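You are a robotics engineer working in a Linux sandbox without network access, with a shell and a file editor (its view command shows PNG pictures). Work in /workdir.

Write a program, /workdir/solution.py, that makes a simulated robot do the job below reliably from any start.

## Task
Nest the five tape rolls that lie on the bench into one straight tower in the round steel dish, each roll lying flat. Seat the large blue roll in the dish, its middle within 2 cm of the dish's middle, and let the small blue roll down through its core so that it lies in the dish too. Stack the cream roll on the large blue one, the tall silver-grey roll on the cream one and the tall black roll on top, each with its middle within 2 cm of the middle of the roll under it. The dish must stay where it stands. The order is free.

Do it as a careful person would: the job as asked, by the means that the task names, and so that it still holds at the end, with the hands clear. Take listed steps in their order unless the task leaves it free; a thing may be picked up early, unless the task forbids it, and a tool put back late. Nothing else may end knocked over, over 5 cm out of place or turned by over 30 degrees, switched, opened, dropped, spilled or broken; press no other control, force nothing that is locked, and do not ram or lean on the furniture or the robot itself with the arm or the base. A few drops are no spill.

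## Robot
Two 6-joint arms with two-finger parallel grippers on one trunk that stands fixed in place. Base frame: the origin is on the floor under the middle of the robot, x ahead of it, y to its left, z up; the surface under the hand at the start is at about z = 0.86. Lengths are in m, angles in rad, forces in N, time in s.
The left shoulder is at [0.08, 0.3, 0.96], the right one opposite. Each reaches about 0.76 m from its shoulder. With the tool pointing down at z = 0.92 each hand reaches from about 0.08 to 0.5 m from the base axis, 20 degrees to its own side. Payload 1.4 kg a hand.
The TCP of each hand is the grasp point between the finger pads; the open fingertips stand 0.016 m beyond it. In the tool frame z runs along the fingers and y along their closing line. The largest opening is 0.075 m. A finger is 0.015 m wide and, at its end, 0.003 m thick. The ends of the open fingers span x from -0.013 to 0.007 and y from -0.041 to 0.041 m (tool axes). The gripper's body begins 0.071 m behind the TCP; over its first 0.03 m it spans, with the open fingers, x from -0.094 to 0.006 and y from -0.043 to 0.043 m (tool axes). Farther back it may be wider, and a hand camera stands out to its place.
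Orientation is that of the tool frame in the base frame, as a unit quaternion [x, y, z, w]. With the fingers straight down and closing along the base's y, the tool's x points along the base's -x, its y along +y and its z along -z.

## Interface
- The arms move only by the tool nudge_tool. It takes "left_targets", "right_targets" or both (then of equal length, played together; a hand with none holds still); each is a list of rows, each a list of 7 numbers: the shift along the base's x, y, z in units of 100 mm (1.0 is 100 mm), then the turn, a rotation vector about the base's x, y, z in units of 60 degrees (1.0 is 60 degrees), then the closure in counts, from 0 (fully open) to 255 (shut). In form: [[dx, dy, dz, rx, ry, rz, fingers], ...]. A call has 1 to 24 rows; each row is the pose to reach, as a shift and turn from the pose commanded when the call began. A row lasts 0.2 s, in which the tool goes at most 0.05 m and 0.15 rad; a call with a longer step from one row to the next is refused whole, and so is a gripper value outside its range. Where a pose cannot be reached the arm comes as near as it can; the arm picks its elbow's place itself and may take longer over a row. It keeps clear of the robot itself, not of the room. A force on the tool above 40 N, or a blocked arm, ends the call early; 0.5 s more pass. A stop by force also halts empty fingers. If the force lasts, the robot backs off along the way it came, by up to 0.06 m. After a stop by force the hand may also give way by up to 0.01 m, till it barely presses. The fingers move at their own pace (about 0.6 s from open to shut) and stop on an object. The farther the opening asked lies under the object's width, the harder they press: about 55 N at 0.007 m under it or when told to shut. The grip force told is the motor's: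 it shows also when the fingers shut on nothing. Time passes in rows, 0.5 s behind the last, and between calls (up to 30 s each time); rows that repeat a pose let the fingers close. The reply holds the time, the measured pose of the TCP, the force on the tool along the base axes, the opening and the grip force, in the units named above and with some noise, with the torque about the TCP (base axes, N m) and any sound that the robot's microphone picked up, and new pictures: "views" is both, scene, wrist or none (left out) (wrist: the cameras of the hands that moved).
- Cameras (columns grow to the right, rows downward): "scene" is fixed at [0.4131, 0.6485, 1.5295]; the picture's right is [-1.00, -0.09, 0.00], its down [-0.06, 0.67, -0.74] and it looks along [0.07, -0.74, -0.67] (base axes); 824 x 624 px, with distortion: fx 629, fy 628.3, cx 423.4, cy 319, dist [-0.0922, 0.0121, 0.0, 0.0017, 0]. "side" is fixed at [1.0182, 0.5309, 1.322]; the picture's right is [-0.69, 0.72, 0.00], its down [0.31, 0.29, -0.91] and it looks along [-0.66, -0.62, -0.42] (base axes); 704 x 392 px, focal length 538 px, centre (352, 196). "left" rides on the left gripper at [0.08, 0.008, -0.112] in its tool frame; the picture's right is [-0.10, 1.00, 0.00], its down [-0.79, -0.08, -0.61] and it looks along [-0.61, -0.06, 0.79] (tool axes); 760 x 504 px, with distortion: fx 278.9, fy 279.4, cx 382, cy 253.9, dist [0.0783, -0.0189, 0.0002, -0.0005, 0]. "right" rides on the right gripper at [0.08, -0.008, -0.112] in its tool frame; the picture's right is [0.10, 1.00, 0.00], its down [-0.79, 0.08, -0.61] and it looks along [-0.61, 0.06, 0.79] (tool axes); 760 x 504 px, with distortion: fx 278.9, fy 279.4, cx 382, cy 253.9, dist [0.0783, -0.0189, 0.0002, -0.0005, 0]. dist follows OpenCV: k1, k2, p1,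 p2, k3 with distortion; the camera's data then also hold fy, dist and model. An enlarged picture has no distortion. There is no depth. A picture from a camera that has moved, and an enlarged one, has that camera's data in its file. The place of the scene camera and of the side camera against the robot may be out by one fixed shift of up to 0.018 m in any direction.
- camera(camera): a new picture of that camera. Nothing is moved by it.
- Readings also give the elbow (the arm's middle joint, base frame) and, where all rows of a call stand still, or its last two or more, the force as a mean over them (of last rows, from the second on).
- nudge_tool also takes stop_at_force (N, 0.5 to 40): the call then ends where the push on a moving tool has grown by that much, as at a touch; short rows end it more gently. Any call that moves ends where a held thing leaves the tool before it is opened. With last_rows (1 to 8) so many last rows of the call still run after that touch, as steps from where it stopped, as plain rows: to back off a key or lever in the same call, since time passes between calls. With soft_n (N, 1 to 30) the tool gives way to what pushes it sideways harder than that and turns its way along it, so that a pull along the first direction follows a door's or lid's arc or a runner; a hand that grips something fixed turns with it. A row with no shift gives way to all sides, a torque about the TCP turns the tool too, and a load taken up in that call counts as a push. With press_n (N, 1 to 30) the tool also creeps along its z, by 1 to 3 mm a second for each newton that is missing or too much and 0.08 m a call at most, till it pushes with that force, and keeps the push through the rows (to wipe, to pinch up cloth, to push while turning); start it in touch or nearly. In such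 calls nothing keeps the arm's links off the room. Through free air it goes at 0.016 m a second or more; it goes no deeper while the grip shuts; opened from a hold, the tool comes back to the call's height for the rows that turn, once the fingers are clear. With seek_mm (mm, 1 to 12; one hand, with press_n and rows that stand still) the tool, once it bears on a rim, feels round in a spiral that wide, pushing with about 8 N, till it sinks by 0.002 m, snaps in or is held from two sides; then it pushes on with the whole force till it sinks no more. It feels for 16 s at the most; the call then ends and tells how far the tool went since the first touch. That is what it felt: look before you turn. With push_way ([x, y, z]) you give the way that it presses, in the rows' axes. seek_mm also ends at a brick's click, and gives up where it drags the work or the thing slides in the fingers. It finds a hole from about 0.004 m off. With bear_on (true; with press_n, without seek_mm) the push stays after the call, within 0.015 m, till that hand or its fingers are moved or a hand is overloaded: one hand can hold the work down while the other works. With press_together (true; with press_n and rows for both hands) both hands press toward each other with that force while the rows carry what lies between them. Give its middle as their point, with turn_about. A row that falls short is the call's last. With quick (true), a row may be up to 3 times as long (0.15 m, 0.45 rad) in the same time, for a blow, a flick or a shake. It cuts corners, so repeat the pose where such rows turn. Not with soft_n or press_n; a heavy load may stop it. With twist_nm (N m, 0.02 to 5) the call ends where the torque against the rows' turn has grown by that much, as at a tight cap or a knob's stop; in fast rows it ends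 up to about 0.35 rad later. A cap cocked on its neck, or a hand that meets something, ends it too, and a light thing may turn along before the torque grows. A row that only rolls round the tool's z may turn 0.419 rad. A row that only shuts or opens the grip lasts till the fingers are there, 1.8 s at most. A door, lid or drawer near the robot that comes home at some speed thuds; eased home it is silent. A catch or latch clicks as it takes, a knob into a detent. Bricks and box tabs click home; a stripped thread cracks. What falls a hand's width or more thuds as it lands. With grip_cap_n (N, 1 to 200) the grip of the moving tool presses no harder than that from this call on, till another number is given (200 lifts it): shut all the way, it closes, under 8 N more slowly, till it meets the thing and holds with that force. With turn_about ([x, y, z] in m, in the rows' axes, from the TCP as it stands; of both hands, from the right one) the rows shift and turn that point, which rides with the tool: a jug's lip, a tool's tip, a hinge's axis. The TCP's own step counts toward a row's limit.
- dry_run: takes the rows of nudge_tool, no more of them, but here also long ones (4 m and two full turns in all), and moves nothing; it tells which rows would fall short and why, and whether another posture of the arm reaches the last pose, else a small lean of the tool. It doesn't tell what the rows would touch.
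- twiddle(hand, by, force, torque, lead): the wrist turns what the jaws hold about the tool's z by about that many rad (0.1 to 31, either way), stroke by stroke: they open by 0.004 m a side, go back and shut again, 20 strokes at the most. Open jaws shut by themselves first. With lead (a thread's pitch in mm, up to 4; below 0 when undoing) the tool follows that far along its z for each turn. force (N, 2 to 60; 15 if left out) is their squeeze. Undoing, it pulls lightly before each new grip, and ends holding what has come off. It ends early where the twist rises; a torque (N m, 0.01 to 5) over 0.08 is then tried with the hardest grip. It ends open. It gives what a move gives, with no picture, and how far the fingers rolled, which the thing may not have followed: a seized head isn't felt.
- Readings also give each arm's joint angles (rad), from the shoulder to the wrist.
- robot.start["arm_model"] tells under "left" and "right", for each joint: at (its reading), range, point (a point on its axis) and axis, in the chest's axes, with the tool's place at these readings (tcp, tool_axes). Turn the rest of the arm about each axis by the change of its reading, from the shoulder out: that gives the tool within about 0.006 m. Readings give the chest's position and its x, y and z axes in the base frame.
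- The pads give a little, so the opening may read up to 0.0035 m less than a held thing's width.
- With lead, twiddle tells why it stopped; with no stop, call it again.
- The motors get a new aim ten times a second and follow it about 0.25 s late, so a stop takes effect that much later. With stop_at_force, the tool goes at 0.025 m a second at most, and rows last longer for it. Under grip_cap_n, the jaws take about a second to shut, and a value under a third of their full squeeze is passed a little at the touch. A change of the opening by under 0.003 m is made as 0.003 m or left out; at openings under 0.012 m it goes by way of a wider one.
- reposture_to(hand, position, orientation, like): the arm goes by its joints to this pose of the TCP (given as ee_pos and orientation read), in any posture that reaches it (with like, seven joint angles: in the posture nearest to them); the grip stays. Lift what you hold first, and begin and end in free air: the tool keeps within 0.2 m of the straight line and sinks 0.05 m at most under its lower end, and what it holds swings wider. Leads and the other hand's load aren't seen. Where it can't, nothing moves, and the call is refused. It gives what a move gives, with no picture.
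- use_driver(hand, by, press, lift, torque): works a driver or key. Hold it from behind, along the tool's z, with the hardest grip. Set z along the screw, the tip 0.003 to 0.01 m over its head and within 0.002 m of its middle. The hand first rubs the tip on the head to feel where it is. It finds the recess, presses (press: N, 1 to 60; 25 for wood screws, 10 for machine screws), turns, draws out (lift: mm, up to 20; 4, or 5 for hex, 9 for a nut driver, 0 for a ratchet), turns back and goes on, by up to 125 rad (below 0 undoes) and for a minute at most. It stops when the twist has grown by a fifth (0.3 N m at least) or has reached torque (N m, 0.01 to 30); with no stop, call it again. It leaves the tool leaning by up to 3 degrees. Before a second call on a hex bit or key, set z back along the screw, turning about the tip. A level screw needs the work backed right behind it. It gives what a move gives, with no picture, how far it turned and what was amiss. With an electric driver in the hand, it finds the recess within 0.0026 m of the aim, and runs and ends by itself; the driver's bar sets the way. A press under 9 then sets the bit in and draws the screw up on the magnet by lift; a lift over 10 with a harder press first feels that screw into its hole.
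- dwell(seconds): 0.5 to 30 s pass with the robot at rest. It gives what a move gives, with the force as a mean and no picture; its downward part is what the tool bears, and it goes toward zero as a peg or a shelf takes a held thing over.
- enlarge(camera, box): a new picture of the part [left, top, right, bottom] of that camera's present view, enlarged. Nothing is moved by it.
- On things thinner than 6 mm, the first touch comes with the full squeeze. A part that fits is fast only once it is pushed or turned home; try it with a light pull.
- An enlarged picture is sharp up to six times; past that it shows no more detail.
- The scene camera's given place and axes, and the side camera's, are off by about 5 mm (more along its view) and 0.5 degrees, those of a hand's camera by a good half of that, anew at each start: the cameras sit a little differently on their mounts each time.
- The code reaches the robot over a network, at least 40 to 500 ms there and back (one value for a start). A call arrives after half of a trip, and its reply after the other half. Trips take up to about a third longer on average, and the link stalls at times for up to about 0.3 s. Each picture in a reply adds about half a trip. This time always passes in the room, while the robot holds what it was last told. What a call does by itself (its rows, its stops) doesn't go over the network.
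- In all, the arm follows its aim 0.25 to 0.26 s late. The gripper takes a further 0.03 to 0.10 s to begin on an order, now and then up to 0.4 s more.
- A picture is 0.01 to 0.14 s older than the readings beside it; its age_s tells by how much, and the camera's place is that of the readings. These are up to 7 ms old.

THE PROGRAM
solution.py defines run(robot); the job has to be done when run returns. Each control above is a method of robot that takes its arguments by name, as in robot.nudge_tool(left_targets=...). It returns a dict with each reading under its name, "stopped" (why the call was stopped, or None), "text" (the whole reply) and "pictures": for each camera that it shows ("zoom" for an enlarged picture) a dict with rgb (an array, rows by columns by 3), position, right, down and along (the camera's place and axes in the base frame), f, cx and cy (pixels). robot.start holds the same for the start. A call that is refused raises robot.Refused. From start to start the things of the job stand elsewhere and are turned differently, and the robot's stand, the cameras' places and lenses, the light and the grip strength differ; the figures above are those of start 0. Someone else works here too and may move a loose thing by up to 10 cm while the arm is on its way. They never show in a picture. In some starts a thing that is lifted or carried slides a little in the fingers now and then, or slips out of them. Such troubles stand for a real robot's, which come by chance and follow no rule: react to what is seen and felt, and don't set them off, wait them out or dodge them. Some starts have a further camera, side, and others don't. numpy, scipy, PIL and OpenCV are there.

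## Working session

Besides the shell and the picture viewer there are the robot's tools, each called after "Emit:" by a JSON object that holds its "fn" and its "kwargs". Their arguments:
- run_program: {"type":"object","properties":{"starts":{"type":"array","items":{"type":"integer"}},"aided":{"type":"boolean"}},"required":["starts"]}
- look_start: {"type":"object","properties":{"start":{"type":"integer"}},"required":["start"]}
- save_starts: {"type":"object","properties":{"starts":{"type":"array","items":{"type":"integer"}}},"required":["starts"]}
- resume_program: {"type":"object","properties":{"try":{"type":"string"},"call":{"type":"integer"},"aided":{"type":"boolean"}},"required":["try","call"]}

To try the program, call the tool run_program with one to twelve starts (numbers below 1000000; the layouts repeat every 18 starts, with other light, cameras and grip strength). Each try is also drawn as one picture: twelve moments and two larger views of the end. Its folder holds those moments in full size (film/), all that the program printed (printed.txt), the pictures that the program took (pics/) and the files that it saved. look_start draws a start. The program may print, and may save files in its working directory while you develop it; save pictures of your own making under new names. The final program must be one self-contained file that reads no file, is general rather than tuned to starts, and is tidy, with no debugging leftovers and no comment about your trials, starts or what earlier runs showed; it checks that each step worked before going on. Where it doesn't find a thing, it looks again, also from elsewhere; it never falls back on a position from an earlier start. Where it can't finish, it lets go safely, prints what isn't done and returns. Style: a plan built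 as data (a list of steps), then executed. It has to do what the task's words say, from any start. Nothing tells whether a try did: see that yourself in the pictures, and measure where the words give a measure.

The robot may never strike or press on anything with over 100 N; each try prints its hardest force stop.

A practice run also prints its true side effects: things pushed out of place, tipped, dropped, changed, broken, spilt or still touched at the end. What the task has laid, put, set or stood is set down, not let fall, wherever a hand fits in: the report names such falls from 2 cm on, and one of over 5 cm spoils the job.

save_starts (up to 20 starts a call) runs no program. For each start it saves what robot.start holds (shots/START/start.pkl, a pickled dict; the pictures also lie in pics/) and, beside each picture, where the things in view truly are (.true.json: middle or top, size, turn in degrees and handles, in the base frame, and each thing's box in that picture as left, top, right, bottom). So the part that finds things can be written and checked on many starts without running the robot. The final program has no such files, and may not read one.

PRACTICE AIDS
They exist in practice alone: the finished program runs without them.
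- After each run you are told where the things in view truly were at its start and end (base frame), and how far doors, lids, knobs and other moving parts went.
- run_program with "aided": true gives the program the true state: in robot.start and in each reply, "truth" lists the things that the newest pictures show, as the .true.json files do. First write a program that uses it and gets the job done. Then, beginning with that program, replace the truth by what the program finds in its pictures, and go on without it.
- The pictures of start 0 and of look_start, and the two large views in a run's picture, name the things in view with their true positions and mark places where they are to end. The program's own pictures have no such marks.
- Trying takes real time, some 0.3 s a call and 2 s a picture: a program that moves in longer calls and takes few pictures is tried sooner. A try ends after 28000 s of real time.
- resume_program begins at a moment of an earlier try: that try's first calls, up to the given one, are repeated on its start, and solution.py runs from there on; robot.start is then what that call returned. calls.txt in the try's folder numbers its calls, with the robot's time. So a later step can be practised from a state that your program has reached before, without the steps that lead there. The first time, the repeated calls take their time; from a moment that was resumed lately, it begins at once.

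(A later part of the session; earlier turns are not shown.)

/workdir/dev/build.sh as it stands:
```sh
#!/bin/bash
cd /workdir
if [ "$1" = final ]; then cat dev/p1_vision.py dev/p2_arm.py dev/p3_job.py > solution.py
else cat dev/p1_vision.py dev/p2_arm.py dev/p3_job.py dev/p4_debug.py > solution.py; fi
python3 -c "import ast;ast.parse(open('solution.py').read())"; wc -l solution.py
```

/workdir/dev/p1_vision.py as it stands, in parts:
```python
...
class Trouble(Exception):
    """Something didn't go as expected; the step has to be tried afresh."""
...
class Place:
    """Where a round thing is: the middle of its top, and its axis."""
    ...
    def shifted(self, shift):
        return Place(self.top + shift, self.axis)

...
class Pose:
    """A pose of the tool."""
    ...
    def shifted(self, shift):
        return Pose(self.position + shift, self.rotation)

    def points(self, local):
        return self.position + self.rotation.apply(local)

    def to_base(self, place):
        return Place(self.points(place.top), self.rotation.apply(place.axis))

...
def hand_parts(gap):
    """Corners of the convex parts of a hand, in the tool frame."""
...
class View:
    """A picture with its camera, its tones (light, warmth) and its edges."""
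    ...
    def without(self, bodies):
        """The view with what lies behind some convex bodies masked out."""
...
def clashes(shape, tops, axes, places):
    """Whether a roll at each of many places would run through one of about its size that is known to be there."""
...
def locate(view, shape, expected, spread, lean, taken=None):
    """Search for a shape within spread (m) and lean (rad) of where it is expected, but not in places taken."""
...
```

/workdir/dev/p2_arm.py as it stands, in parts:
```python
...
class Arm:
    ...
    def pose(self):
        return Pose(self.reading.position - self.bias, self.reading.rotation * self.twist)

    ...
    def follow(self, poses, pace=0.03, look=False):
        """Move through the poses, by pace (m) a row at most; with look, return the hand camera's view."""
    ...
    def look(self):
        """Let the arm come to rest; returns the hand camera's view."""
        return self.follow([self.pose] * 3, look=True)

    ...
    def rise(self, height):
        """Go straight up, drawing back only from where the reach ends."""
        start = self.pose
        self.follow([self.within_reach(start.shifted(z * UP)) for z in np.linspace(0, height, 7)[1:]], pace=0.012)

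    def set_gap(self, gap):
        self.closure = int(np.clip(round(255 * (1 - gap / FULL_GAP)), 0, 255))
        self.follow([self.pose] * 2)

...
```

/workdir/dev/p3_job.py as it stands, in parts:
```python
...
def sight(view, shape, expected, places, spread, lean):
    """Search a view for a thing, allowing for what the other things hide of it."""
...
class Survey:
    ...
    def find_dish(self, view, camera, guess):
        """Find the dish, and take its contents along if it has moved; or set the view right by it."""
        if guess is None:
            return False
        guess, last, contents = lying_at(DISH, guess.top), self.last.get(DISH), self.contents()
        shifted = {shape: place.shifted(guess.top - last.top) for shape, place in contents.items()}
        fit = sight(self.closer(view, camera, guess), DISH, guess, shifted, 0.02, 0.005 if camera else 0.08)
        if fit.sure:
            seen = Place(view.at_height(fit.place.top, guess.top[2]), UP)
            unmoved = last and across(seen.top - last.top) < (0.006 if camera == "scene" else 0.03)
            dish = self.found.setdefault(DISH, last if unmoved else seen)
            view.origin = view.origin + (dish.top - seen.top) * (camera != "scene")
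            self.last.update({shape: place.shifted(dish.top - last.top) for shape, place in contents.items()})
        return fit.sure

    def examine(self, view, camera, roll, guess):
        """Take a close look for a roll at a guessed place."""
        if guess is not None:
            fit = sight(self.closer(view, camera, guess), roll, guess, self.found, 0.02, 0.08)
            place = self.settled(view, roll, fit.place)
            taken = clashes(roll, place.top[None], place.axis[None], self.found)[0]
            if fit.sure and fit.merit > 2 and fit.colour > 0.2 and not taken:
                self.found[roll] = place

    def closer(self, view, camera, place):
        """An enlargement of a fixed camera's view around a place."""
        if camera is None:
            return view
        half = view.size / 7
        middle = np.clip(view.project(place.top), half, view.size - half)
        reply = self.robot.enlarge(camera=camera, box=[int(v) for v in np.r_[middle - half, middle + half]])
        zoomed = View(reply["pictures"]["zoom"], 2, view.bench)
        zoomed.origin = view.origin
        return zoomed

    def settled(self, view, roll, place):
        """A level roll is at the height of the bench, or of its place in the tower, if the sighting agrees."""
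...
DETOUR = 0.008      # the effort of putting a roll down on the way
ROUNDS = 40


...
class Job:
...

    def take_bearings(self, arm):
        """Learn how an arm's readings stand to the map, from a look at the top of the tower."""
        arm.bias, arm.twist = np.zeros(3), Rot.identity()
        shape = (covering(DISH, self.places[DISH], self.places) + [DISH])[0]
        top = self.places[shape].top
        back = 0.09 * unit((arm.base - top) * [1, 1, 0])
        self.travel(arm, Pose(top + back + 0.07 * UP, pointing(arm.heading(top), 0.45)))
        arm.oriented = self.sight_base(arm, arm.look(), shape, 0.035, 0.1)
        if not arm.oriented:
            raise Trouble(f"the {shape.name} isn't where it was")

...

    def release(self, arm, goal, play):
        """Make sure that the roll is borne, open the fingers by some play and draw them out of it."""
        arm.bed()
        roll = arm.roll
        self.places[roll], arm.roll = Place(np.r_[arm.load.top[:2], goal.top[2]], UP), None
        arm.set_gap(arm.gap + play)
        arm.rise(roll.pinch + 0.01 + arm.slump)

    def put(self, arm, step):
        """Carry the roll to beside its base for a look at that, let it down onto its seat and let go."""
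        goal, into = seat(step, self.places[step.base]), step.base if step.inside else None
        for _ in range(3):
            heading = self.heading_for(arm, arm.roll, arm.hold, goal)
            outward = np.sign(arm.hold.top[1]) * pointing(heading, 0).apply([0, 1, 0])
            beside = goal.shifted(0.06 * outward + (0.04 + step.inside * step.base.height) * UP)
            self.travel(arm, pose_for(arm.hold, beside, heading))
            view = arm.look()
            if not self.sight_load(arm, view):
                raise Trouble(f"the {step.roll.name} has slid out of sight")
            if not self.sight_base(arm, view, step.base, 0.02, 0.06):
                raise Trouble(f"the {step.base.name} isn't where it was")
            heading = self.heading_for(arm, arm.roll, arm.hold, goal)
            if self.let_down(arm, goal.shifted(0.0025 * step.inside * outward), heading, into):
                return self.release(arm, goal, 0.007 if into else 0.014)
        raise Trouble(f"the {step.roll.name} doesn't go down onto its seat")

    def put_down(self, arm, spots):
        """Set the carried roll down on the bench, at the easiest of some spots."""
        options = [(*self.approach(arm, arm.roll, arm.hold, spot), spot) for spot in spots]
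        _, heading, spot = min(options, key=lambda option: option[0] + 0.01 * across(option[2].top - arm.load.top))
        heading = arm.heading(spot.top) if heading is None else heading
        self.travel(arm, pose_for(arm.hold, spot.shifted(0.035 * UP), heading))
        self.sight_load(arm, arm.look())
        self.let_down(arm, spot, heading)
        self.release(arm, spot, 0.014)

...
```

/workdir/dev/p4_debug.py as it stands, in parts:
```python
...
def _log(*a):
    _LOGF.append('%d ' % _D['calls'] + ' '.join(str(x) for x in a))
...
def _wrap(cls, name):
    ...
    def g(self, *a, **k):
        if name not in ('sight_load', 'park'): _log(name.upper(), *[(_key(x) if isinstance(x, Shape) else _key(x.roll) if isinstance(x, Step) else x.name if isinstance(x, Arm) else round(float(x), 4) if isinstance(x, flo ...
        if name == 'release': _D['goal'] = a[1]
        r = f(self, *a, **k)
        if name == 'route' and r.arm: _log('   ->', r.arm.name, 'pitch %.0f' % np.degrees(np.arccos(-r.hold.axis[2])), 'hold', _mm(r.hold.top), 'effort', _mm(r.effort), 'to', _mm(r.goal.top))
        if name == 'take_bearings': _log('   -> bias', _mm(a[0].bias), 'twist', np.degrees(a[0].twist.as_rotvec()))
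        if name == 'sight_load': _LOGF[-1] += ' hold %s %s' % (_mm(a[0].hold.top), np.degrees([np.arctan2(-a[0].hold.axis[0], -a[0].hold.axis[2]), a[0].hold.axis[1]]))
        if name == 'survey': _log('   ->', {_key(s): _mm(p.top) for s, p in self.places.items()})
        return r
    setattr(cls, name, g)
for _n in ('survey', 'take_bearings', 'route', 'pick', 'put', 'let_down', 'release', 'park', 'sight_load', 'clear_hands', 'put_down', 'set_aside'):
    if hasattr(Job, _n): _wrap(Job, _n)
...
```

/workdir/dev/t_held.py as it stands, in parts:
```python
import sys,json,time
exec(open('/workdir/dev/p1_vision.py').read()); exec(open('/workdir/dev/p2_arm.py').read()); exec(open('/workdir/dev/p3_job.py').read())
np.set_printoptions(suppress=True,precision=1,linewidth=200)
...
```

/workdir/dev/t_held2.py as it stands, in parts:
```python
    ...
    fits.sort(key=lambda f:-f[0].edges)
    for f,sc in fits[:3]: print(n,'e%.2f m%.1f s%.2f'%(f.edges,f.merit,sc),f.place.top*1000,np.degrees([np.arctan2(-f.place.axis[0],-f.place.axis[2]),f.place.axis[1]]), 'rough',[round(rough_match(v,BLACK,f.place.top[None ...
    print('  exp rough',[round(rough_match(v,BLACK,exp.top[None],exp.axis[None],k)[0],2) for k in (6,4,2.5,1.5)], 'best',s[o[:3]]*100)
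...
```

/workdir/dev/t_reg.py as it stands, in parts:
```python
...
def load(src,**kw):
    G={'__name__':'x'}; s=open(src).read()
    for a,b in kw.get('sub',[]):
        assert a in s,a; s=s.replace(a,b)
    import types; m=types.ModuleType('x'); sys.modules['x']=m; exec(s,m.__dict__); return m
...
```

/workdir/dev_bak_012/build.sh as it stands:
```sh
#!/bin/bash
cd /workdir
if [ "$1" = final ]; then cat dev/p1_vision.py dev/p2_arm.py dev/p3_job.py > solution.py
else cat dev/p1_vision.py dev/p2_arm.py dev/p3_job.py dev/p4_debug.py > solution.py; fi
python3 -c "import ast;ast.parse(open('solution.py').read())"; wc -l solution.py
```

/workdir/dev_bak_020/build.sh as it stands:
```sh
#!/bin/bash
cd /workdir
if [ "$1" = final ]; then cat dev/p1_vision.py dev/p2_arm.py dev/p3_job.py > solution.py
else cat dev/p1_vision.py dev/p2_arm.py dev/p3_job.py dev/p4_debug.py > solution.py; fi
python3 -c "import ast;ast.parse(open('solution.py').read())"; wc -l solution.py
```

Emit:
{"fn": "resume_program", "kwargs": {"try": "020_start40", "call": 93, "aided": true}}

```text
start 40: the program ran to its end; ended at 200 s after 3 calls; force stops 0; side effects: chest insulating tape is still touched; chest insulating tape does not stay where it was left; picture: runs/021_start40/film.png
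truly, at the start (base frame, m): masking tape middle [0.36, -0.114, 0.872], turned 160.0 degrees; screw dish middle [0.44, 0.05, 0.881], turned -90.0 degrees; insulating tape middle [0.553, -0.097, 0.869], turned -160.0 degrees; masking tape middle [0.415, 0.254, 0.872], turned -17.0 degrees; duct tape middle [0.457, 0.416, 0.884], turned 171.0 degrees; duct tape middle [0.568, -0.252, 0.884], turned -127.0 degrees; sponge middle [0.61, 0.38, 0.876]; drive pulley middle [0.6, 0.185, 0.867], turned -90.0 degrees; brass gear middle [0.63, 0.24, 0.866], turned -90.0 degrees; nylon pinion middle [0.66, 0.175, 0.866], turned -90.0 degrees; 3 x 10 mm flange screw middle [0.635, -0.123, 0.863], turned 41.0 degrees; stripped tape transport middle [0.615, 0.1, 0.868], turned -87.0 degrees; 3 x 8 mm tapping screw middle [0.644, -0.13, 0.862], turned -37.0 degrees; push rivet middle [0.624, -0.094, 0.863], turned -37.0 degrees; 2.5 x 4 mm tapping screw middle [0.631, -0.099, 0.863], turned -90.0 degrees; 3 x 8 mm tapping screw middle [0.617, -0.084, 0.862], turned 15.0 degrees
truly, at the end (base frame, m): masking tape middle [0.441, 0.045, 0.886], turned -172.0 degrees; screw dish middle [0.44, 0.05, 0.881], turned -90.0 degrees; insulating tape middle [0.436, 0.051, 0.943], turned -142.0 degrees; masking tape middle [0.415, 0.254, 0.872], turned -17.0 degrees; duct tape middle [0.457, 0.416, 0.884], turned 171.0 degrees; duct tape middle [0.568, -0.252, 0.884], turned -127.0 degrees; 3 x 8 mm tapping screw middle [0.602, 0.002, 0.862], turned 169.0 degrees; 3 x 6 mm countersunk screw middle [0.598, -0.023, 0.862], turned 124.0 degrees; 3 x 6 mm tapping screw middle [0.603, -0.016, 0.862], turned -22.0 degrees; 3 x 6 mm tapping screw middle [0.608, 0.014, 0.862], turned -98.0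 degrees; 3 x 8 mm tapping screw middle [0.606, -0.025, 0.862], turned -160.0 degrees; 2.5 x 6 mm tapping screw middle [0.612, 0.001, 0.862], turned -58.0 degrees; 3 x 6 mm flange screw middle [0.605, -0.038, 0.862], turned 58.0 degrees; 3 x 6 mm tapping screw middle [0.615, -0.003, 0.862], turned -79.0 degrees; 2.5 x 6 mm flange screw middle [0.615, -0.01, 0.863], turned -97.0 degrees; 3 x 8 mm tapping screw middle [0.616, -0.015, 0.862], turned 119.0 degrees
truly, parts that move: input selector turns from -55 (shut) to 55 (open) degrees: -55 at the start, -55 to -55 on the way, -55 at the end; bath start key slides from 0 (shut) to 2 (open) mm: -0 at the start, -0 to -0 on the way, -0 at the end; bath lid turns from 0 (shut) to 100 (open) degrees: -0 at the start, -0 to -0 on the way, -0 at the end
['stopped', 'text', 't', 'left_ee_pos', 'left_orientation', 'left_force', 'left_ft_torque', 'left_finger_gap', 'left_finger_force', 'left_joint angles', 'left_elbow', 'right_ee_pos', 'right_orientation', 'right_force', 'right_ft_torque', 'right_finger_gap', 'right_finger_force', 'right_joint angles', 'right_elbow', 'chest position', 'chest axes', 'taken', 'truth', 'pictures', 'arm_model']
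[0.4522, 0.0335, 0.9016] [-0.363, 0.89, 0.074, 0.265]
[0.4523, 0.0337, 0.9016] 0.0212 0.2 [('mas', [0.441, 0.045, 0.886], 0), ('ins', [0.437, 0.052, 0.884], 2), ('mas', [0.415, 0.254, 0.872], 0)]
[0.4499, 0.0317, 0.9285] 0.0212 0.0 [('mas', [0.441, 0.045, 0.886], 0), ('ins', [0.435, 0.05, 0.911], 1), ('mas', [0.415, 0.254, 0.872], 0)]
[0.4512, 0.0315, 0.9608] 0.0212 0.0 [('mas', [0.441, 0.045, 0.886], 0), ('ins', [0.436, 0.051, 0.943], 1), ('mas', [0.415, 0.254, 0.872], 0)]
```

```bash
cd /workdir; ls runs/021_start40/pics/ | tr '\n' ' '; python3 - <<'E'
import cv2,numpy as np,glob
f=sorted(glob.glob('/workdir/runs/021_start40/pics/*_right.png'))[-4:]
g=lambda i:np.clip(255*(i/255.)**0.55,0,255).astype(np.uint8)
ims=[cv2.resize(g(cv2.imread(n)[130:310,270:530]),None,fx=3,fy=3,interpolation=cv2.INTER_CUBIC) for n in f]
cv2.imwrite('/tmp/m.png',np.vstack([np.hstack(ims[:2]),np.hstack(ims[2:])]))
E
```

```text
119_right.json 119_right.png 120_right.json 120_right.png 122_right.json 122_right.png 123_right.json 123_right.png 
```

View /tmp/m.png

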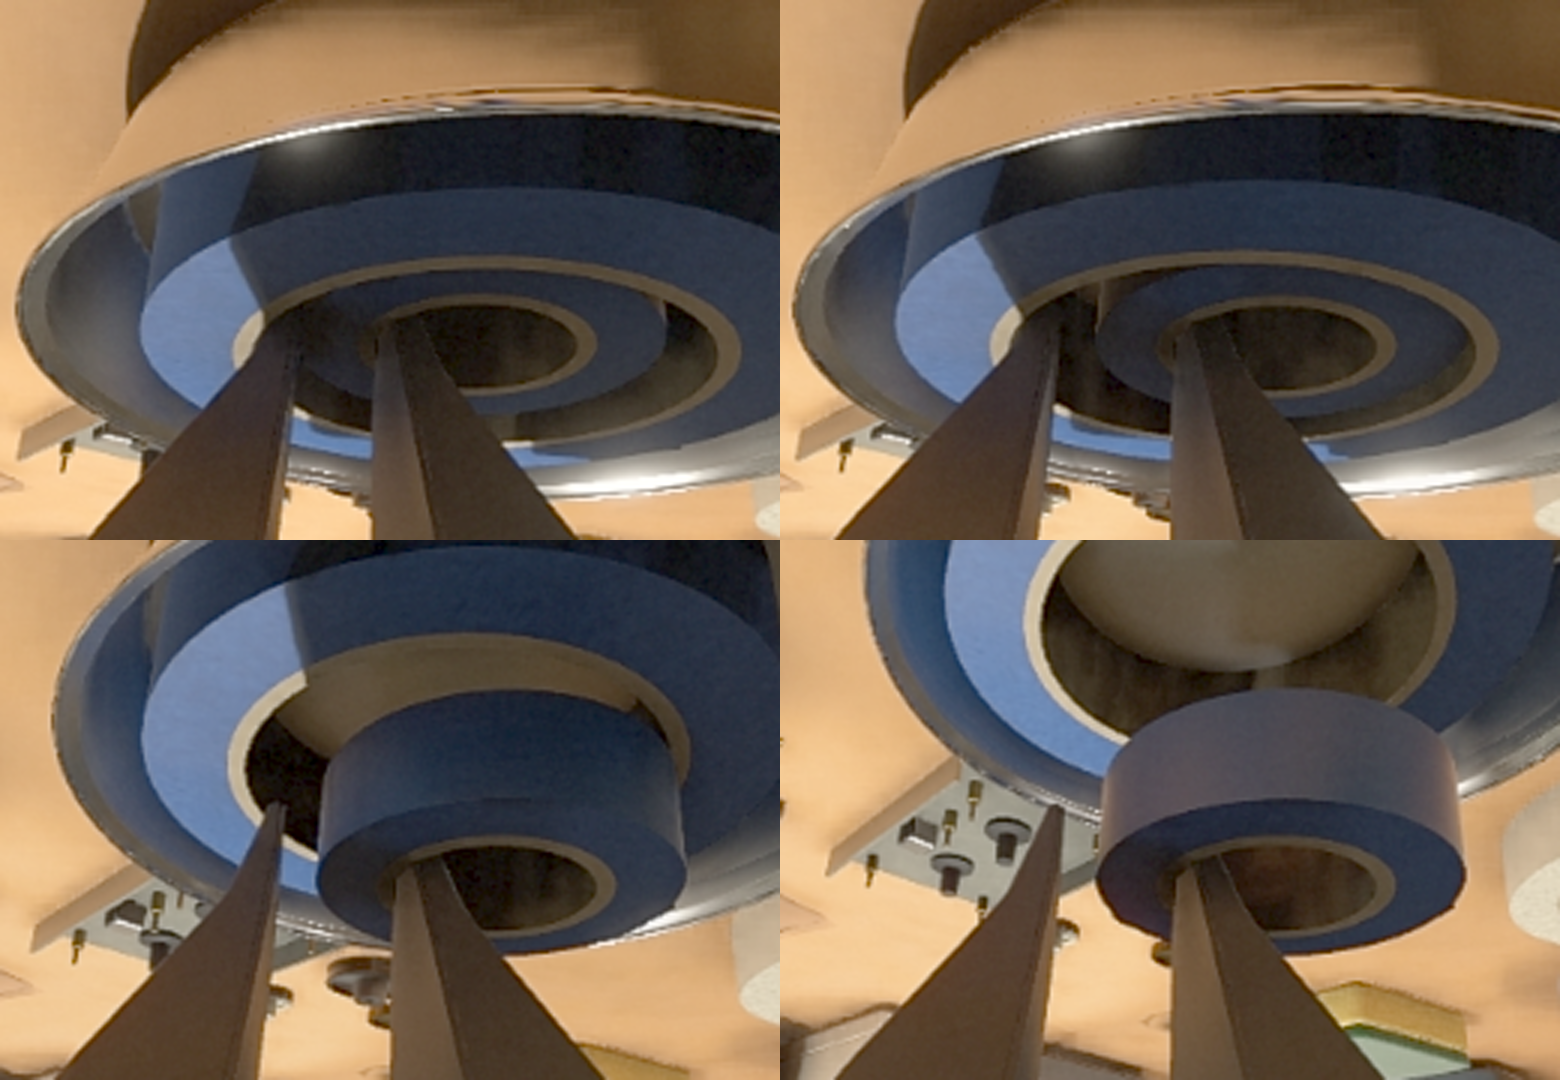

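```bash
cd /workdir; cat > solution.py <<'E'
import numpy as np
from scipy.spatial.transform import Rotation as Rot
def run(robot):
    def go(rows):
        r = robot.nudge_tool(right_targets=[[float(v) for v in row] for row in rows], views="wrist")
        t = [x for x in r.get('truth') or [] if x['name'] in ('insulating tape', 'masking tape', 'screw dish')]
        print(r['right_ee_pos'], r['right_finger_gap'], r['right_finger_force'], [(x['name'][:3], x['centre'], x['tilt']) for x in t if abs(x['centre'][1]-.05)<.05])
    y = Rot.from_quat(robot.start['right_orientation']).apply([0,1,0]); y[2]=0
    go([[*(y*0.035*k),0,0,0,183] for k in (.6,.9,1,1)])
    go([[0,0,0,0,0,0,160]]*4)
    zs = list(np.linspace(0, .43, 7)[1:-1]) + [.43-.0717*.4, .43-.007, .43, .43]
    go([[0,0,float(z),0,0,0,160] for z in zs])
E
```

```text
(no output)
```

Emit:
{"fn": "resume_program", "kwargs": {"try": "020_start40", "call": 93, "aided": true}}

```text
start 40: the program ran to its end; ended at 200 s after 3 calls; force stops 0; side effects: none; picture: runs/022_start40/film.png
truly, at the start (base frame, m): masking tape middle [0.36, -0.114, 0.872], turned 160.0 degrees; screw dish middle [0.44, 0.05, 0.881], turned -90.0 degrees; insulating tape middle [0.553, -0.097, 0.869], turned -160.0 degrees; masking tape middle [0.415, 0.254, 0.872], turned -17.0 degrees; duct tape middle [0.457, 0.416, 0.884], turned 171.0 degrees; duct tape middle [0.568, -0.252, 0.884], turned -127.0 degrees; sponge middle [0.61, 0.38, 0.876]; drive pulley middle [0.6, 0.185, 0.867], turned -90.0 degrees; brass gear middle [0.63, 0.24, 0.866], turned -90.0 degrees; nylon pinion middle [0.66, 0.175, 0.866], turned -90.0 degrees; 3 x 10 mm flange screw middle [0.635, -0.123, 0.863], turned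 41.0 degrees; stripped tape transport middle [0.615, 0.1, 0.868], turned -87.0 degrees; 3 x 8 mm tapping screw middle [0.644, -0.13, 0.862], turned -37.0 degrees; push rivet middle [0.624, -0.094, 0.863], turned -37.0 degrees; 2.5 x 4 mm tapping screw middle [0.631, -0.099, 0.863], turned -90.0 degrees; 3 x 8 mm tapping screw middle [0.617, -0.084, 0.862], turned 15.0 degrees
truly, at the end (base frame, m): masking tape middle [0.442, 0.045, 0.886], turned -173.0 degrees; screw dish middle [0.44, 0.05, 0.881], turned -90.0 degrees; insulating tape middle [0.439, 0.048, 0.883], turned -141.0 degrees; masking tape middle [0.415, 0.254, 0.872], turned -17.0 degrees; duct tape middle [0.457, 0.416, 0.884], turned 171.0 degrees; duct tape middle [0.568, -0.252, 0.884], turned -127.0 degrees; 3 x 8 mm tapping screw middle [0.602, 0.002, 0.862], turned 169.0 degrees; 3 x 6 mm countersunk screw middle [0.598, -0.023, 0.862], turned 124.0 degrees; 3 x 6 mm tapping screw middle [0.603, -0.016, 0.862], turned -22.0 degrees; 3 x 6 mm tapping screw middle [0.608, 0.014, 0.862], turned -98.0 degrees; 3 x 8 mm tapping screw middle [0.606, -0.025, 0.862], turned -160.0 degrees; 2.5 x 6 mm tapping screw middle [0.612, 0.001, 0.862], turned -58.0 degrees; 3 x 6 mm flange screw middle [0.605, -0.038, 0.862], turned 58.0 degrees; 3 x 6 mm tapping screw middle [0.615, -0.003, 0.862], turned -79.0 degrees; 2.5 x 6 mm flange screw middle [0.615, -0.01, 0.863], turned -97.0 degrees; 3 x 8 mm tapping screw middle [0.616, -0.015, 0.862], turned 119.0 degrees
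[0.4513, 0.0348, 0.9016] 0.0212 0.0 [('mas', [0.441, 0.045, 0.886], 0), ('scr', [0.44, 0.05, 0.881], 0), ('ins', [0.437, 0.052, 0.884], 2)]
[0.4513, 0.0371, 0.9022] 0.0281 0.0 [('mas', [0.443, 0.045, 0.886], 0), ('scr', [0.44, 0.05, 0.881], 0), ('ins', [0.439, 0.048, 0.883], 0)]
[0.4498, 0.0349, 0.9305] 0.0281 0.1 [('mas', [0.442, 0.045, 0.886], 0), ('scr', [0.44, 0.05, 0.881], 0), ('ins', [0.439, 0.048, 0.883], 0)]
```

```bash
cd /workdir; grep -n -i "TROUBLE\|FAULT" runs/020_start37/log.txt | head -8; n=$(grep -n "injected" runs/020_start37/log.txt | head -1 | cut -d: -f1); sed -n "$((n-3)),$((n+50))p" runs/020_start37/log.txt | grep -v " move " | cut -c1-190; cat dev/p5_fault.py
```

```text
31:20 TROUBLE the large blue roll isn't where it was
174:105 FAULT cream [50]
177:107 TROUBLE injected drop
244:130 TROUBLE the large blue roll isn't where it was
305:153 TROUBLE the large blue roll isn't where it was
363:176 TROUBLE the large blue roll isn't where it was
417:199 TROUBLE the large blue roll isn't where it was
478:222 TROUBLE the large blue roll isn't where it was
105 FAULT cream [50]
107 TROUBLE injected drop
107 CLEAR_HANDS
109 SURVEY
111   fit#64 dish* e0.80 c0.8 m1.5 OK d [-0 1 -1] ax [0.  0.1] err [10 17 -1] T[518 163 902] t0
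112   fit#65 silve e0.96 c1.0 m7.8 OK d [1 -4 2] ax [ 0.2 -0. ] err [12 13 2] T[610 380 908] t0
113   fit#66 black e0.95 c1.0 m8.7 OK d [1 -1 2] ax [ 0.2 -0. ] err [10 12 2] T[517 -343 908] t0
114   fit#67 large* e0.64 c0.7 m1.8 NO d [4 -8 6] ax [ 0.1 -0.3] err [13 10 6] T[516 160 898] t0
115   fit#68 small* e0.56 c0.6 m0.9 NO d [1 -2 1] ax [0.4 1.3] err [10 15 1] T[522 165 892] t0
116   fit#69 cream e0.00 c0.0 m-0.0 NO d [0 0 0] ax [0. 0.] err [2 13 -41] T[511 215 926] t0
117   fit#70 cream e0.78 c1.0 m5.0 OK d [9 -24 15] ax [ 0.6 -2. ] err [-8 56 -24] T[511 215 926] t0
117   fit#71 large e0.67 c1.0 m1.1 OK d [-98 96 48] ax [ 0.4 27. ] err [-84 59 46] T[511 215 926] t0
118   fit#72 large e0.67 c1.0 m1.1 OK d [-3 -1 0] ax [ 0.2 27.5] err [-86 58 46] T[511 215 926] t0
118   fit#73 small e0.53 c0.2 m0.4 NO d [-2 4 -20] ax [-8.4 21. ] err [8 21 6] T[522 165 892] t0
118   fit#74 large e0.68 c1.0 m1.1 OK d [-109 86 51] ax [ 0.1 28.3] err [-92 50 49] T[511 215 926] t0
119   fit#75 large e0.69 c1.0 m1.2 OK d [-1 3 -1] ax [ 0.3 27.4] err [-93 53 49] T[511 215 926] t0
119   fit#76 small e0.71 c1.0 m1.5 OK d [23 -19 58] ax [-16.2  40. ] err [29 -5 85] T[522 165 892] t0
120   fit#77 small e0.70 c1.0 m1.4 OK d [2 -3 1] ax [-15.5  40.8] err [31 -7 86] T[522 165 892] t0
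122   fit#78 dish* e0.64 c0.9 m1.0 NO d [2 19 3] ax [ 2.4 -3.9] err [13 35 3] T[518 163 902] t0
122   fit#79 dish* e0.66 c0.8 m1.2 NO d [-20 -7 -0] ax [ 0. -0.] err [-10 9 -0] T[518 163 902] t0
122   fit#80 dish* e0.65 c0.8 m1.1 NO d [-1 1 0] ax [ 0.2 -0.2] err [-11 10 0] T[518 163 902] t0
122   fit#81 large* e0.55 c0.6 m1.1 NO d [-20 -9 2] ax [-0.7 -0.2] err [-11 9 2] T[516 160 898] t0
122   fit#82 small* e0.00 c0.0 m-0.0 NO d [0 0 0] ax [0. 0.] err [10 17 -0] T[522 165 892] t0
122   fit#83 large e0.49 c1.0 m0.4 NO d [-56 12 -49] ax [35.8 -5.2] err [-47 29 -23] T[516 160 898] t0
122   fit#84 large e0.51 c1.0 m0.5 NO d [13 13 -10] ax [35.7 -6.3] err [-34 42 -33] T[516 160 898] t0
122   fit#85 small e0.00 c0.0 m-0.0 NO d [0 0 0] ax [0. 0.] err [10 17 27] T[522 165 892] t0
122   fit#86 large e0.00 c0.0 m-0.0 NO d [0 0 0] ax [0. 0.] err [12 19 27] T[516 160 898] t0
122   fit#87 small e0.00 c0.0 m-0.0 NO d [0 0 0] ax [0. 0.] err [6 14 27] T[522 165 892] t0
124   fit#88 dish* e0.58 c0.8 m0.5 NO d [0 29 14] ax [ 2.2 -4.7] err [10 45 14] T[518 163 902] t0
124   fit#89 dish* e0.54 c0.6 m0.3 NO d [-3 -4 2] ax [ 0. -0.] err [7 11 2] T[518 163 902] t0
124   fit#90 dish* e0.59 c0.8 m0.5 NO d [3 33 15] ax [ 2.4 -4.7] err [10 45 15] T[518 163 902] t0
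124   fit#91 large* e0.51 c0.5 m0.4 NO d [-10 -6 6] ax [-1.3 -0.3] err [-1 12 5] T[516 160 898] t0
124   fit#92 small* e0.00 c0.0 m-0.0 NO d [0 0 0] ax [0. 0.] err [10 17 -0] T[522 165 892] t0
124   fit#93 large e0.49 c1.0 m0.5 NO d [-27 -7 -53] ax [31.5 -0.5] err [-18 10 -27] T[516 160 898] t0
124   fit#94 large* e0.62 c1.0 m0.7 NO d [4 4 -11] ax [33.2 -2.2] err [-14 14 -38] T[516 160 898] t0
124   fit#95 small e0.72 c1.0 m1.6 OK d [-14 40 13] ax [ 47.3 -10.3] err [-5 57 40] T[522 165 892] t0
124   fit#96 small e0.71 c1.0 m1.5 OK d [-4 0 2] ax [ 47.7 -11.1] err [-9 57 42] T[522 165 892] t0
124   fit#97 large e0.53 c1.0 m0.5 NO d [62 51 -42] ax [45.8 -5. ] err [79 14 -43] T[511 215 926] t0
124   fit#98 large e0.53 c1.0 m0.5 NO d [1 -0 -1] ax [45.9 -5. ] err [79 14 -44] T[511 215 926] t0
124   fit#99 small e0.69 c1.0 m1.4 OK d [21 52 -2] ax [45.7  3.7] err [27 65 25] T[522 165 892] t0
124   fit#100 small e0.70 c1.0 m1.4 OK d [-1 -0 0] ax [46.   3.5] err [26 65 25] T[522 165 892] t0
126   fit#101 dish* e0.62 c0.9 m1.1 NO d [9 -6 -0] ax [-0.7  0.5] err [19 10 -0] T[518 163 902] t0
126   fit#102 dish* e0.48 c0.6 m0.1 NO d [1 -1 -1] ax [0. 0.] err [11 15 -1] T[518 163 902] t0
126   fit#103 dish* e0.60 c0.8 m0.9 NO d [-1 -2 6] ax [ 0.  -0.3] err [10 12 6] T[518 163 902] t0


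# ======================= FAULT INJECTION (practice only) =======================
_put0 = Job.put
def _put(self, arm, step):
    if 'rng' not in _D:
        _D['rng'] = np.random.default_rng(int(abs(np.sum(self.robot.start['pictures']['scene']['position'])) * 1e4) + _FSEED)
        _D['victim'] = (BLUE, CREAM, CREAM, GREY)[_D['rng'].integers(4)]
    if step.roll is _D['victim']:
        _D['victim'] = None
        goal = seat(step, self.places[step.base])
        heading = self.heading_for(arm, arm.roll, arm.hold, goal)
        off = _D['rng'].uniform(0.02, 0.075)
        there = goal.shifted(off * unit((arm.load.top - goal.top) * [1, 1, 0]) + (0.04 + step.inside * step.base.height) * UP)
        self.travel(arm, pose_for(arm.hold, there, heading))
        _log('FAULT', _key(step.roll), _mm(off)); print('FAULT', _key(step.roll), _mm(off))
        roll, arm.roll = arm.roll, None
        arm.set_gap(arm.gap + 0.008); arm.set_gap(0); arm.roll = roll
        raise Trouble('injected drop')
    return _put0(self, arm, step)
Job.put = _put
_FSEED = 0
_ex = Survey.examine
def _ex2(self, view, camera, roll, guess):
    if 'blind' not in _D: _D['blind'] = THINGS[1 + int(abs(self.robot.start['pictures']['scene']['f']) * 10) % 5]; print('BLIND', _key(_D['blind']))
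    if camera and roll is _D['blind'] and not self.last: return
    return _ex(self, view, camera, roll, guess)
Survey.examine = _ex2
_run1 = run
def run(robot):
    robot.start['pictures'].pop('side', None)
    _run1(robot)
```

```bash
cd /workdir; python3 - <<'E'
import re
p='dev/p3_job.py'; s=open(p).read()
old=s[s.index("    def release(self, arm, goal, play):"):s.index("    def put(self, arm, step):")]
new='''    def release(self, arm, goal, cramped=False):
        """Make sure that the roll is borne, open the fingers, draw them out and see that it stays behind."""
        arm.bed()
        roll = arm.roll
        self.places[roll], arm.roll = Place(np.r_[arm.load.top[:2], goal.top[2]], UP), None
        arm.set_gap(arm.gap + (1 if cramped else 2) * PLAY)
        for attempt in range(3):
            if cramped or attempt:      # the inner finger can wedge in the core: open on, on its side alone
                arm.follow([arm.pose.shifted(PLAY / 2 * np.sign(arm.hold.top[1]) * arm.pose.rotation.apply([0, 1, 0]))])
                arm.set_gap(arm.gap + PLAY)
            low = arm.pose
            arm.rise(roll.pinch + 0.01 + arm.slump)
            if not self.came_along(arm, arm.look(), roll):
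                return
            arm.follow([low], pace=0.008)
        raise Trouble(f"the {roll.name} clings to the fingers")

'''
s=s.replace(old,new)
s=s.replace('''    def take_bearings(self, arm):''','''    def came_along(self, arm, view, roll):
        """Whether a roll that was let go is seen on the fingers rather than where it was put."""
        hanging = sight(view, roll, arm.load, self.places, 0.008, 0.15)
        lifted = hanging.sure and hanging.place.top[2] > self.places[roll].top[2] + 0.01
        return lifted and hanging.edges > sight(view, roll, self.places[roll], self.places, 0.008, 0.04).edges

    def take_bearings(self, arm):''')
s=s.replace("return self.release(arm, goal, 0.007 if into else 0.014)","return self.release(arm, goal, cramped=step.inside)")
s=s.replace("self.release(arm, spot, 0.014)","self.release(arm, spot)")
s=s.replace("ROUNDS = 40\n","PLAY = 0.007        # a step by which the fingers are opened\nROUNDS = 40\n")
old=s[s.index("        if guess is not None:\n            fit = sight(self.closer"):s.index("    def closer(self")]
new='''        if guess is None:
            return
        close = self.closer(view, camera, guess)
        fit = sight(close, roll, guess, self.found, 0.02, 0.08)
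        if fit.sure and fit.merit > 2 and fit.colour > 0.2:
            if fit.edges < 0.88:        # it may lie higher than guessed, on something
                fit = max(fit, sight(close, roll, fit.place, self.found, 0.04, 0.25), key=lambda fit: fit.merit)
            place = self.settled(view, roll, fit.place)
            if not clashes(roll, place.top[None], place.axis[None], self.found)[0]:
                self.found[roll] = place

'''
s=s.replace(old,new)
open(p,'w').write(s)
p='dev/p4_debug.py'; s=open(p).read()
s=s.replace("'put_down', 'set_aside')","'put_down', 'came_along')")
s=s.replace("        if name == 'survey': _log(","        if name == 'came_along': _log('   -> CLINGS' if r else '   -> stays')\n        if name == 'survey': _log(")
open(p,'w').write(s)
E
cat dev/t_reg.py | head -40
```

```text
"""convergence of locate() on saved fits with perturbed expectations"""
import sys,glob,pickle,json,time,os
def load(src,**kw):
    G={'__name__':'x'}; s=open(src).read()
    for a,b in kw.get('sub',[]):
        assert a in s,a; s=s.replace(a,b)
    import types; m=types.ModuleType('x'); sys.modules['x']=m; exec(s,m.__dict__); return m
import numpy as np, cv2
def mkview(m,d):
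    pic=dict(rgb=cv2.imdecode(d['rgb'],1),position=d['origin'],right=d['axes'][0],down=d['axes'][1],along=d['axes'][2],f=d['focal'][0],fy=d['focal'][1],cx=d['centre'][0]+.5,cy=d['centre'][1]+.5,dist=d['dist'])
    v=m.View(pic,1,d['bench']); v.hidden=cv2.imdecode(d['hidden'],0); return v
def cases(globs,step):
    out=[]
    for g in globs:
        for f in sorted(glob.glob(g))[::step]:
            d=pickle.load(open(f,'rb'))
            if d['fit'][2]>0.7 and np.max(d['spread'])<0.03: d['f']=f; out.append(d)
    return out
def test(m,C,name):
    rng=np.random.default_rng(0); bad=[]; n=0; t=time.time()
    for d in C:
        sh=[s for s in m.THINGS if s.name==d['shape']][0]; sh=m.replace(sh,sunk=d['sunk']); v=mkview(m,d)
        for k in range(d.get('reps',1)):
            e=m.Place(d['fit'][0]+rng.uniform(-1,1,3)*d['spread']*0.7,m.unit(d['fit'][1]+rng.uniform(-1,1,3)*d['lean']*0.5))
            f=m.locate(v,sh,e,d['spread'],d['lean']); n+=1
            err=np.linalg.norm(f.place.top-d['fit'][0])
            if f.edges<d['fit'][2]-0.06: bad.append('%s:%s:%.0f%s'%(d['f'][-12:-4].replace('/fits/','_'),d['shape'][:3],err*1000,'!' if f.sure else ''))
    print(name,'bad',len(bad),'of',n,'%.0fs'%(time.time()-t),' '.join(bad)[:700],flush=True)
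def held_cases():
    G={}; exec(open('/workdir/dev/t_held.py').read().split("if __name__")[0].replace('exec(open(','exec(open('),globals())
    out=[]
    for n in (150,152,154,156,178,181):
        v=held_view('/workdir/runs/012_start5/pics/%d_right.png'%n,0.019); p=np.radians(49.8)
        e=Place(np.array([-4.7,-49.8,-6.3])/1000,np.array([-np.sin(p),0.005,-np.cos(p)]))
        rng=np.random.default_rng(0)
        f=max((refine(v,BLACK,e.shifted(rng.normal(size=3)*0.001),e,0.005,0.06) for k in range(30)),key=lambda f:f.edges)
        print(n,round(f.edges,2),f.place.top*1000)
        for sp,le in ((0.005,0.06),(0.025,0.35)):
            out.append(dict(rgb=cv2.imencode('.png',v.rgb)[1],hidden=cv2.imencode('.png',v.hidden)[1],origin=v.origin,axes=v.axes,focal=v.focal,centre=v.centre,dist=v.dist,bench=v.bench,shape=BLACK.name,sunk=False,spread=sp,lean=le,fit=(f.place.top,f.place.axis,f.edges),f='H%d_%d.pkl'%(n,sp*1000),reps=3))
    return out
```

```bash
cd /workdir; cat > /tmp/t1.py <<'E'
import sys,pickle,json,glob,time,numpy as np,cv2,types
s=''.join(open('/workdir/dev/%s.py'%p).read() for p in ('p1_vision','p2_arm','p3_job'))
m=types.ModuleType('x'); sys.modules['x']=m; exec(s,m.__dict__)
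np.set_printoptions(suppress=True,precision=3)
def mkview(d):
    pic=dict(rgb=cv2.imdecode(d['rgb'],1),position=d['origin'],right=d['axes'][0],down=d['axes'][1],along=d['axes'][2],f=d['focal'][0],fy=d['focal'][1],cx=d['centre'][0]+.5,cy=d['centre'][1]+.5,dist=d['dist'])
    v=m.View(pic,1,d['bench']); v.hidden=cv2.imdecode(d['hidden'],0); return v
d=pickle.load(open('/workdir/runs/020_start37/fits/070.pkl','rb')); v=mkview(d)
t=time.time(); f=m.locate(v,m.CREAM,m.Place(*d['fit'][:2]),0.04,0.25); print(f.place,f.edges,f.merit,d['true'],time.time()-t)
# cling pictures
from scipy.spatial.transform import Rotation as Rot
def held(path,gap,hold):
    j=json.load(open(path[:-4]+'.json')); j['rgb']=cv2.imread(path)[:,:,::-1].copy()
    return j
print(json.load(open('/workdir/runs/021_start40/pics/122_right.json')).keys())
for run,n,pos,gap in (('021',122,[0.4499,0.0317,0.9285],.0212),('022',None,[0.4498,0.0349,0.9305],.028)):
    path=sorted(glob.glob('/workdir/runs/%s_start40/pics/*_right.png'%run))[-1] if n is None else '/workdir/runs/%s_start40/pics/%d_right.png'%(run,n)
    j=held(path,gap,None); v=m.View(j)
    pose=m.Pose(np.array(pos),Rot.from_quat([-0.363,0.89,0.074,0.265]))
    v=v.without([pose.points(p) for p in m.hand_parts(gap)])
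    p=np.radians(29.2); hold=m.Place(np.array([-5,24,7])/1000,np.array([-np.sin(p),-0.012,-np.cos(p)]))
    load=pose.to_base(hold)
    a=m.locate(v,m.SMALL,load,0.008,0.15); b=m.locate(v,m.replace(m.SMALL,sunk=True),load.shifted(np.array([.002,0,-0.028])),0.008,0.04)
    for f in (a,b): print(run,'e%.2f m%.1f'%(f.edges,f.merit),f.sure,(f.place.top-load.top)*1000)
E
python3 /tmp/t1.py
```

```text
Place(top=array([0.523, 0.226, 0.93 ]), axis=array([ 0.002, -0.004,  1.   ])) 0.9272583684239777 7.13088017474556 (array([0.511, 0.215, 0.926]), 0) 1.2268154621124268
dict_keys(['position', 'right', 'down', 'along', 'f', 'cx', 'cy', 'fy', 'dist', 'model', 'age_s'])
021 e0.86 m3.8 True [-2.464  1.892 -0.208]
021 e0.00 m-0.0 False [  2.   0. -28.]
022 e0.45 m0.0 False [ 9.446 -6.802 -7.07 ]
022 e0.90 m4.7 True [  3.134  -2.9   -28.179]
```

```bash
cd /workdir; dev/build.sh; cat dev/dig.py | head -40
```

```text
1260 solution.py
"""digest of a run's log: routes, weak fits, release heights, forces"""
import sys,re,glob
for run in sys.argv[1:]:
  for d in sorted(glob.glob('/workdir/runs/'+run)):
    L=open(d+'/log.txt').read().split('\n'); out=[]; F=0; lastT=None; ctx=''; cur=None
    for l in L:
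        w=l.split()
        if len(w)<2: continue
        if w[1].isupper(): ctx=w[1]
        if w[1]=='ROUTE': cur=w[2]
        if w[1]=='->' and 'pitch' in l: out.append('| %s %s %s%s'%(w[0],cur,w[2][0],w[4]))
        m=re.search(r' F(\d+) ',l)
        if m and int(m[1])>=16: out.append('F%s@%s'%(m[1],w[0]))
        m=re.search(r'fit#(\d+) (\S+) e(\S+) c(\S+) m(\S+) (OK|NO) d \[(.*?)\]',l)
        if m:
            e,c,mer=map(float,m.group(3,4,5)); dd=[abs(int(x)) for x in m[7].split()]
            if m[6]=="NO" or e<0.70 or mer<1.2 or c<0.35: out.append('%s#%s(%s %s e%.2f c%.1f m%.1f)'%(m[6],m[1],ctx[:4].lower(),m[2],e,c,mer))
            elif ctx=='LET_DOWN' and max(dd)>4: out.append('jump#%s(%s %s)'%(m[1],m[2],m[7]))
        if w[1]=='LET_DOWN': n0=int(w[0])
        if w[1]=='RELEASE' and int(w[0])-n0>8: out.append('[down %d calls]'%(int(w[0])-n0))
        if w[1]=='TRUE' and (int(re.findall(r'-?\d+',w[2]+' 0 0')[1])>4 or w[4]!='n1'): out.append(' '.join(w[2:]))
        if w[1]=='TROUBLE': out.append('!!%s %s'%(w[0],' '.join(w[2:])[:70]))
        if 'Traceback' in l: out.append('!!!!TRACEBACK')
    print(d.split('/')[-1],' '.join(out))
```

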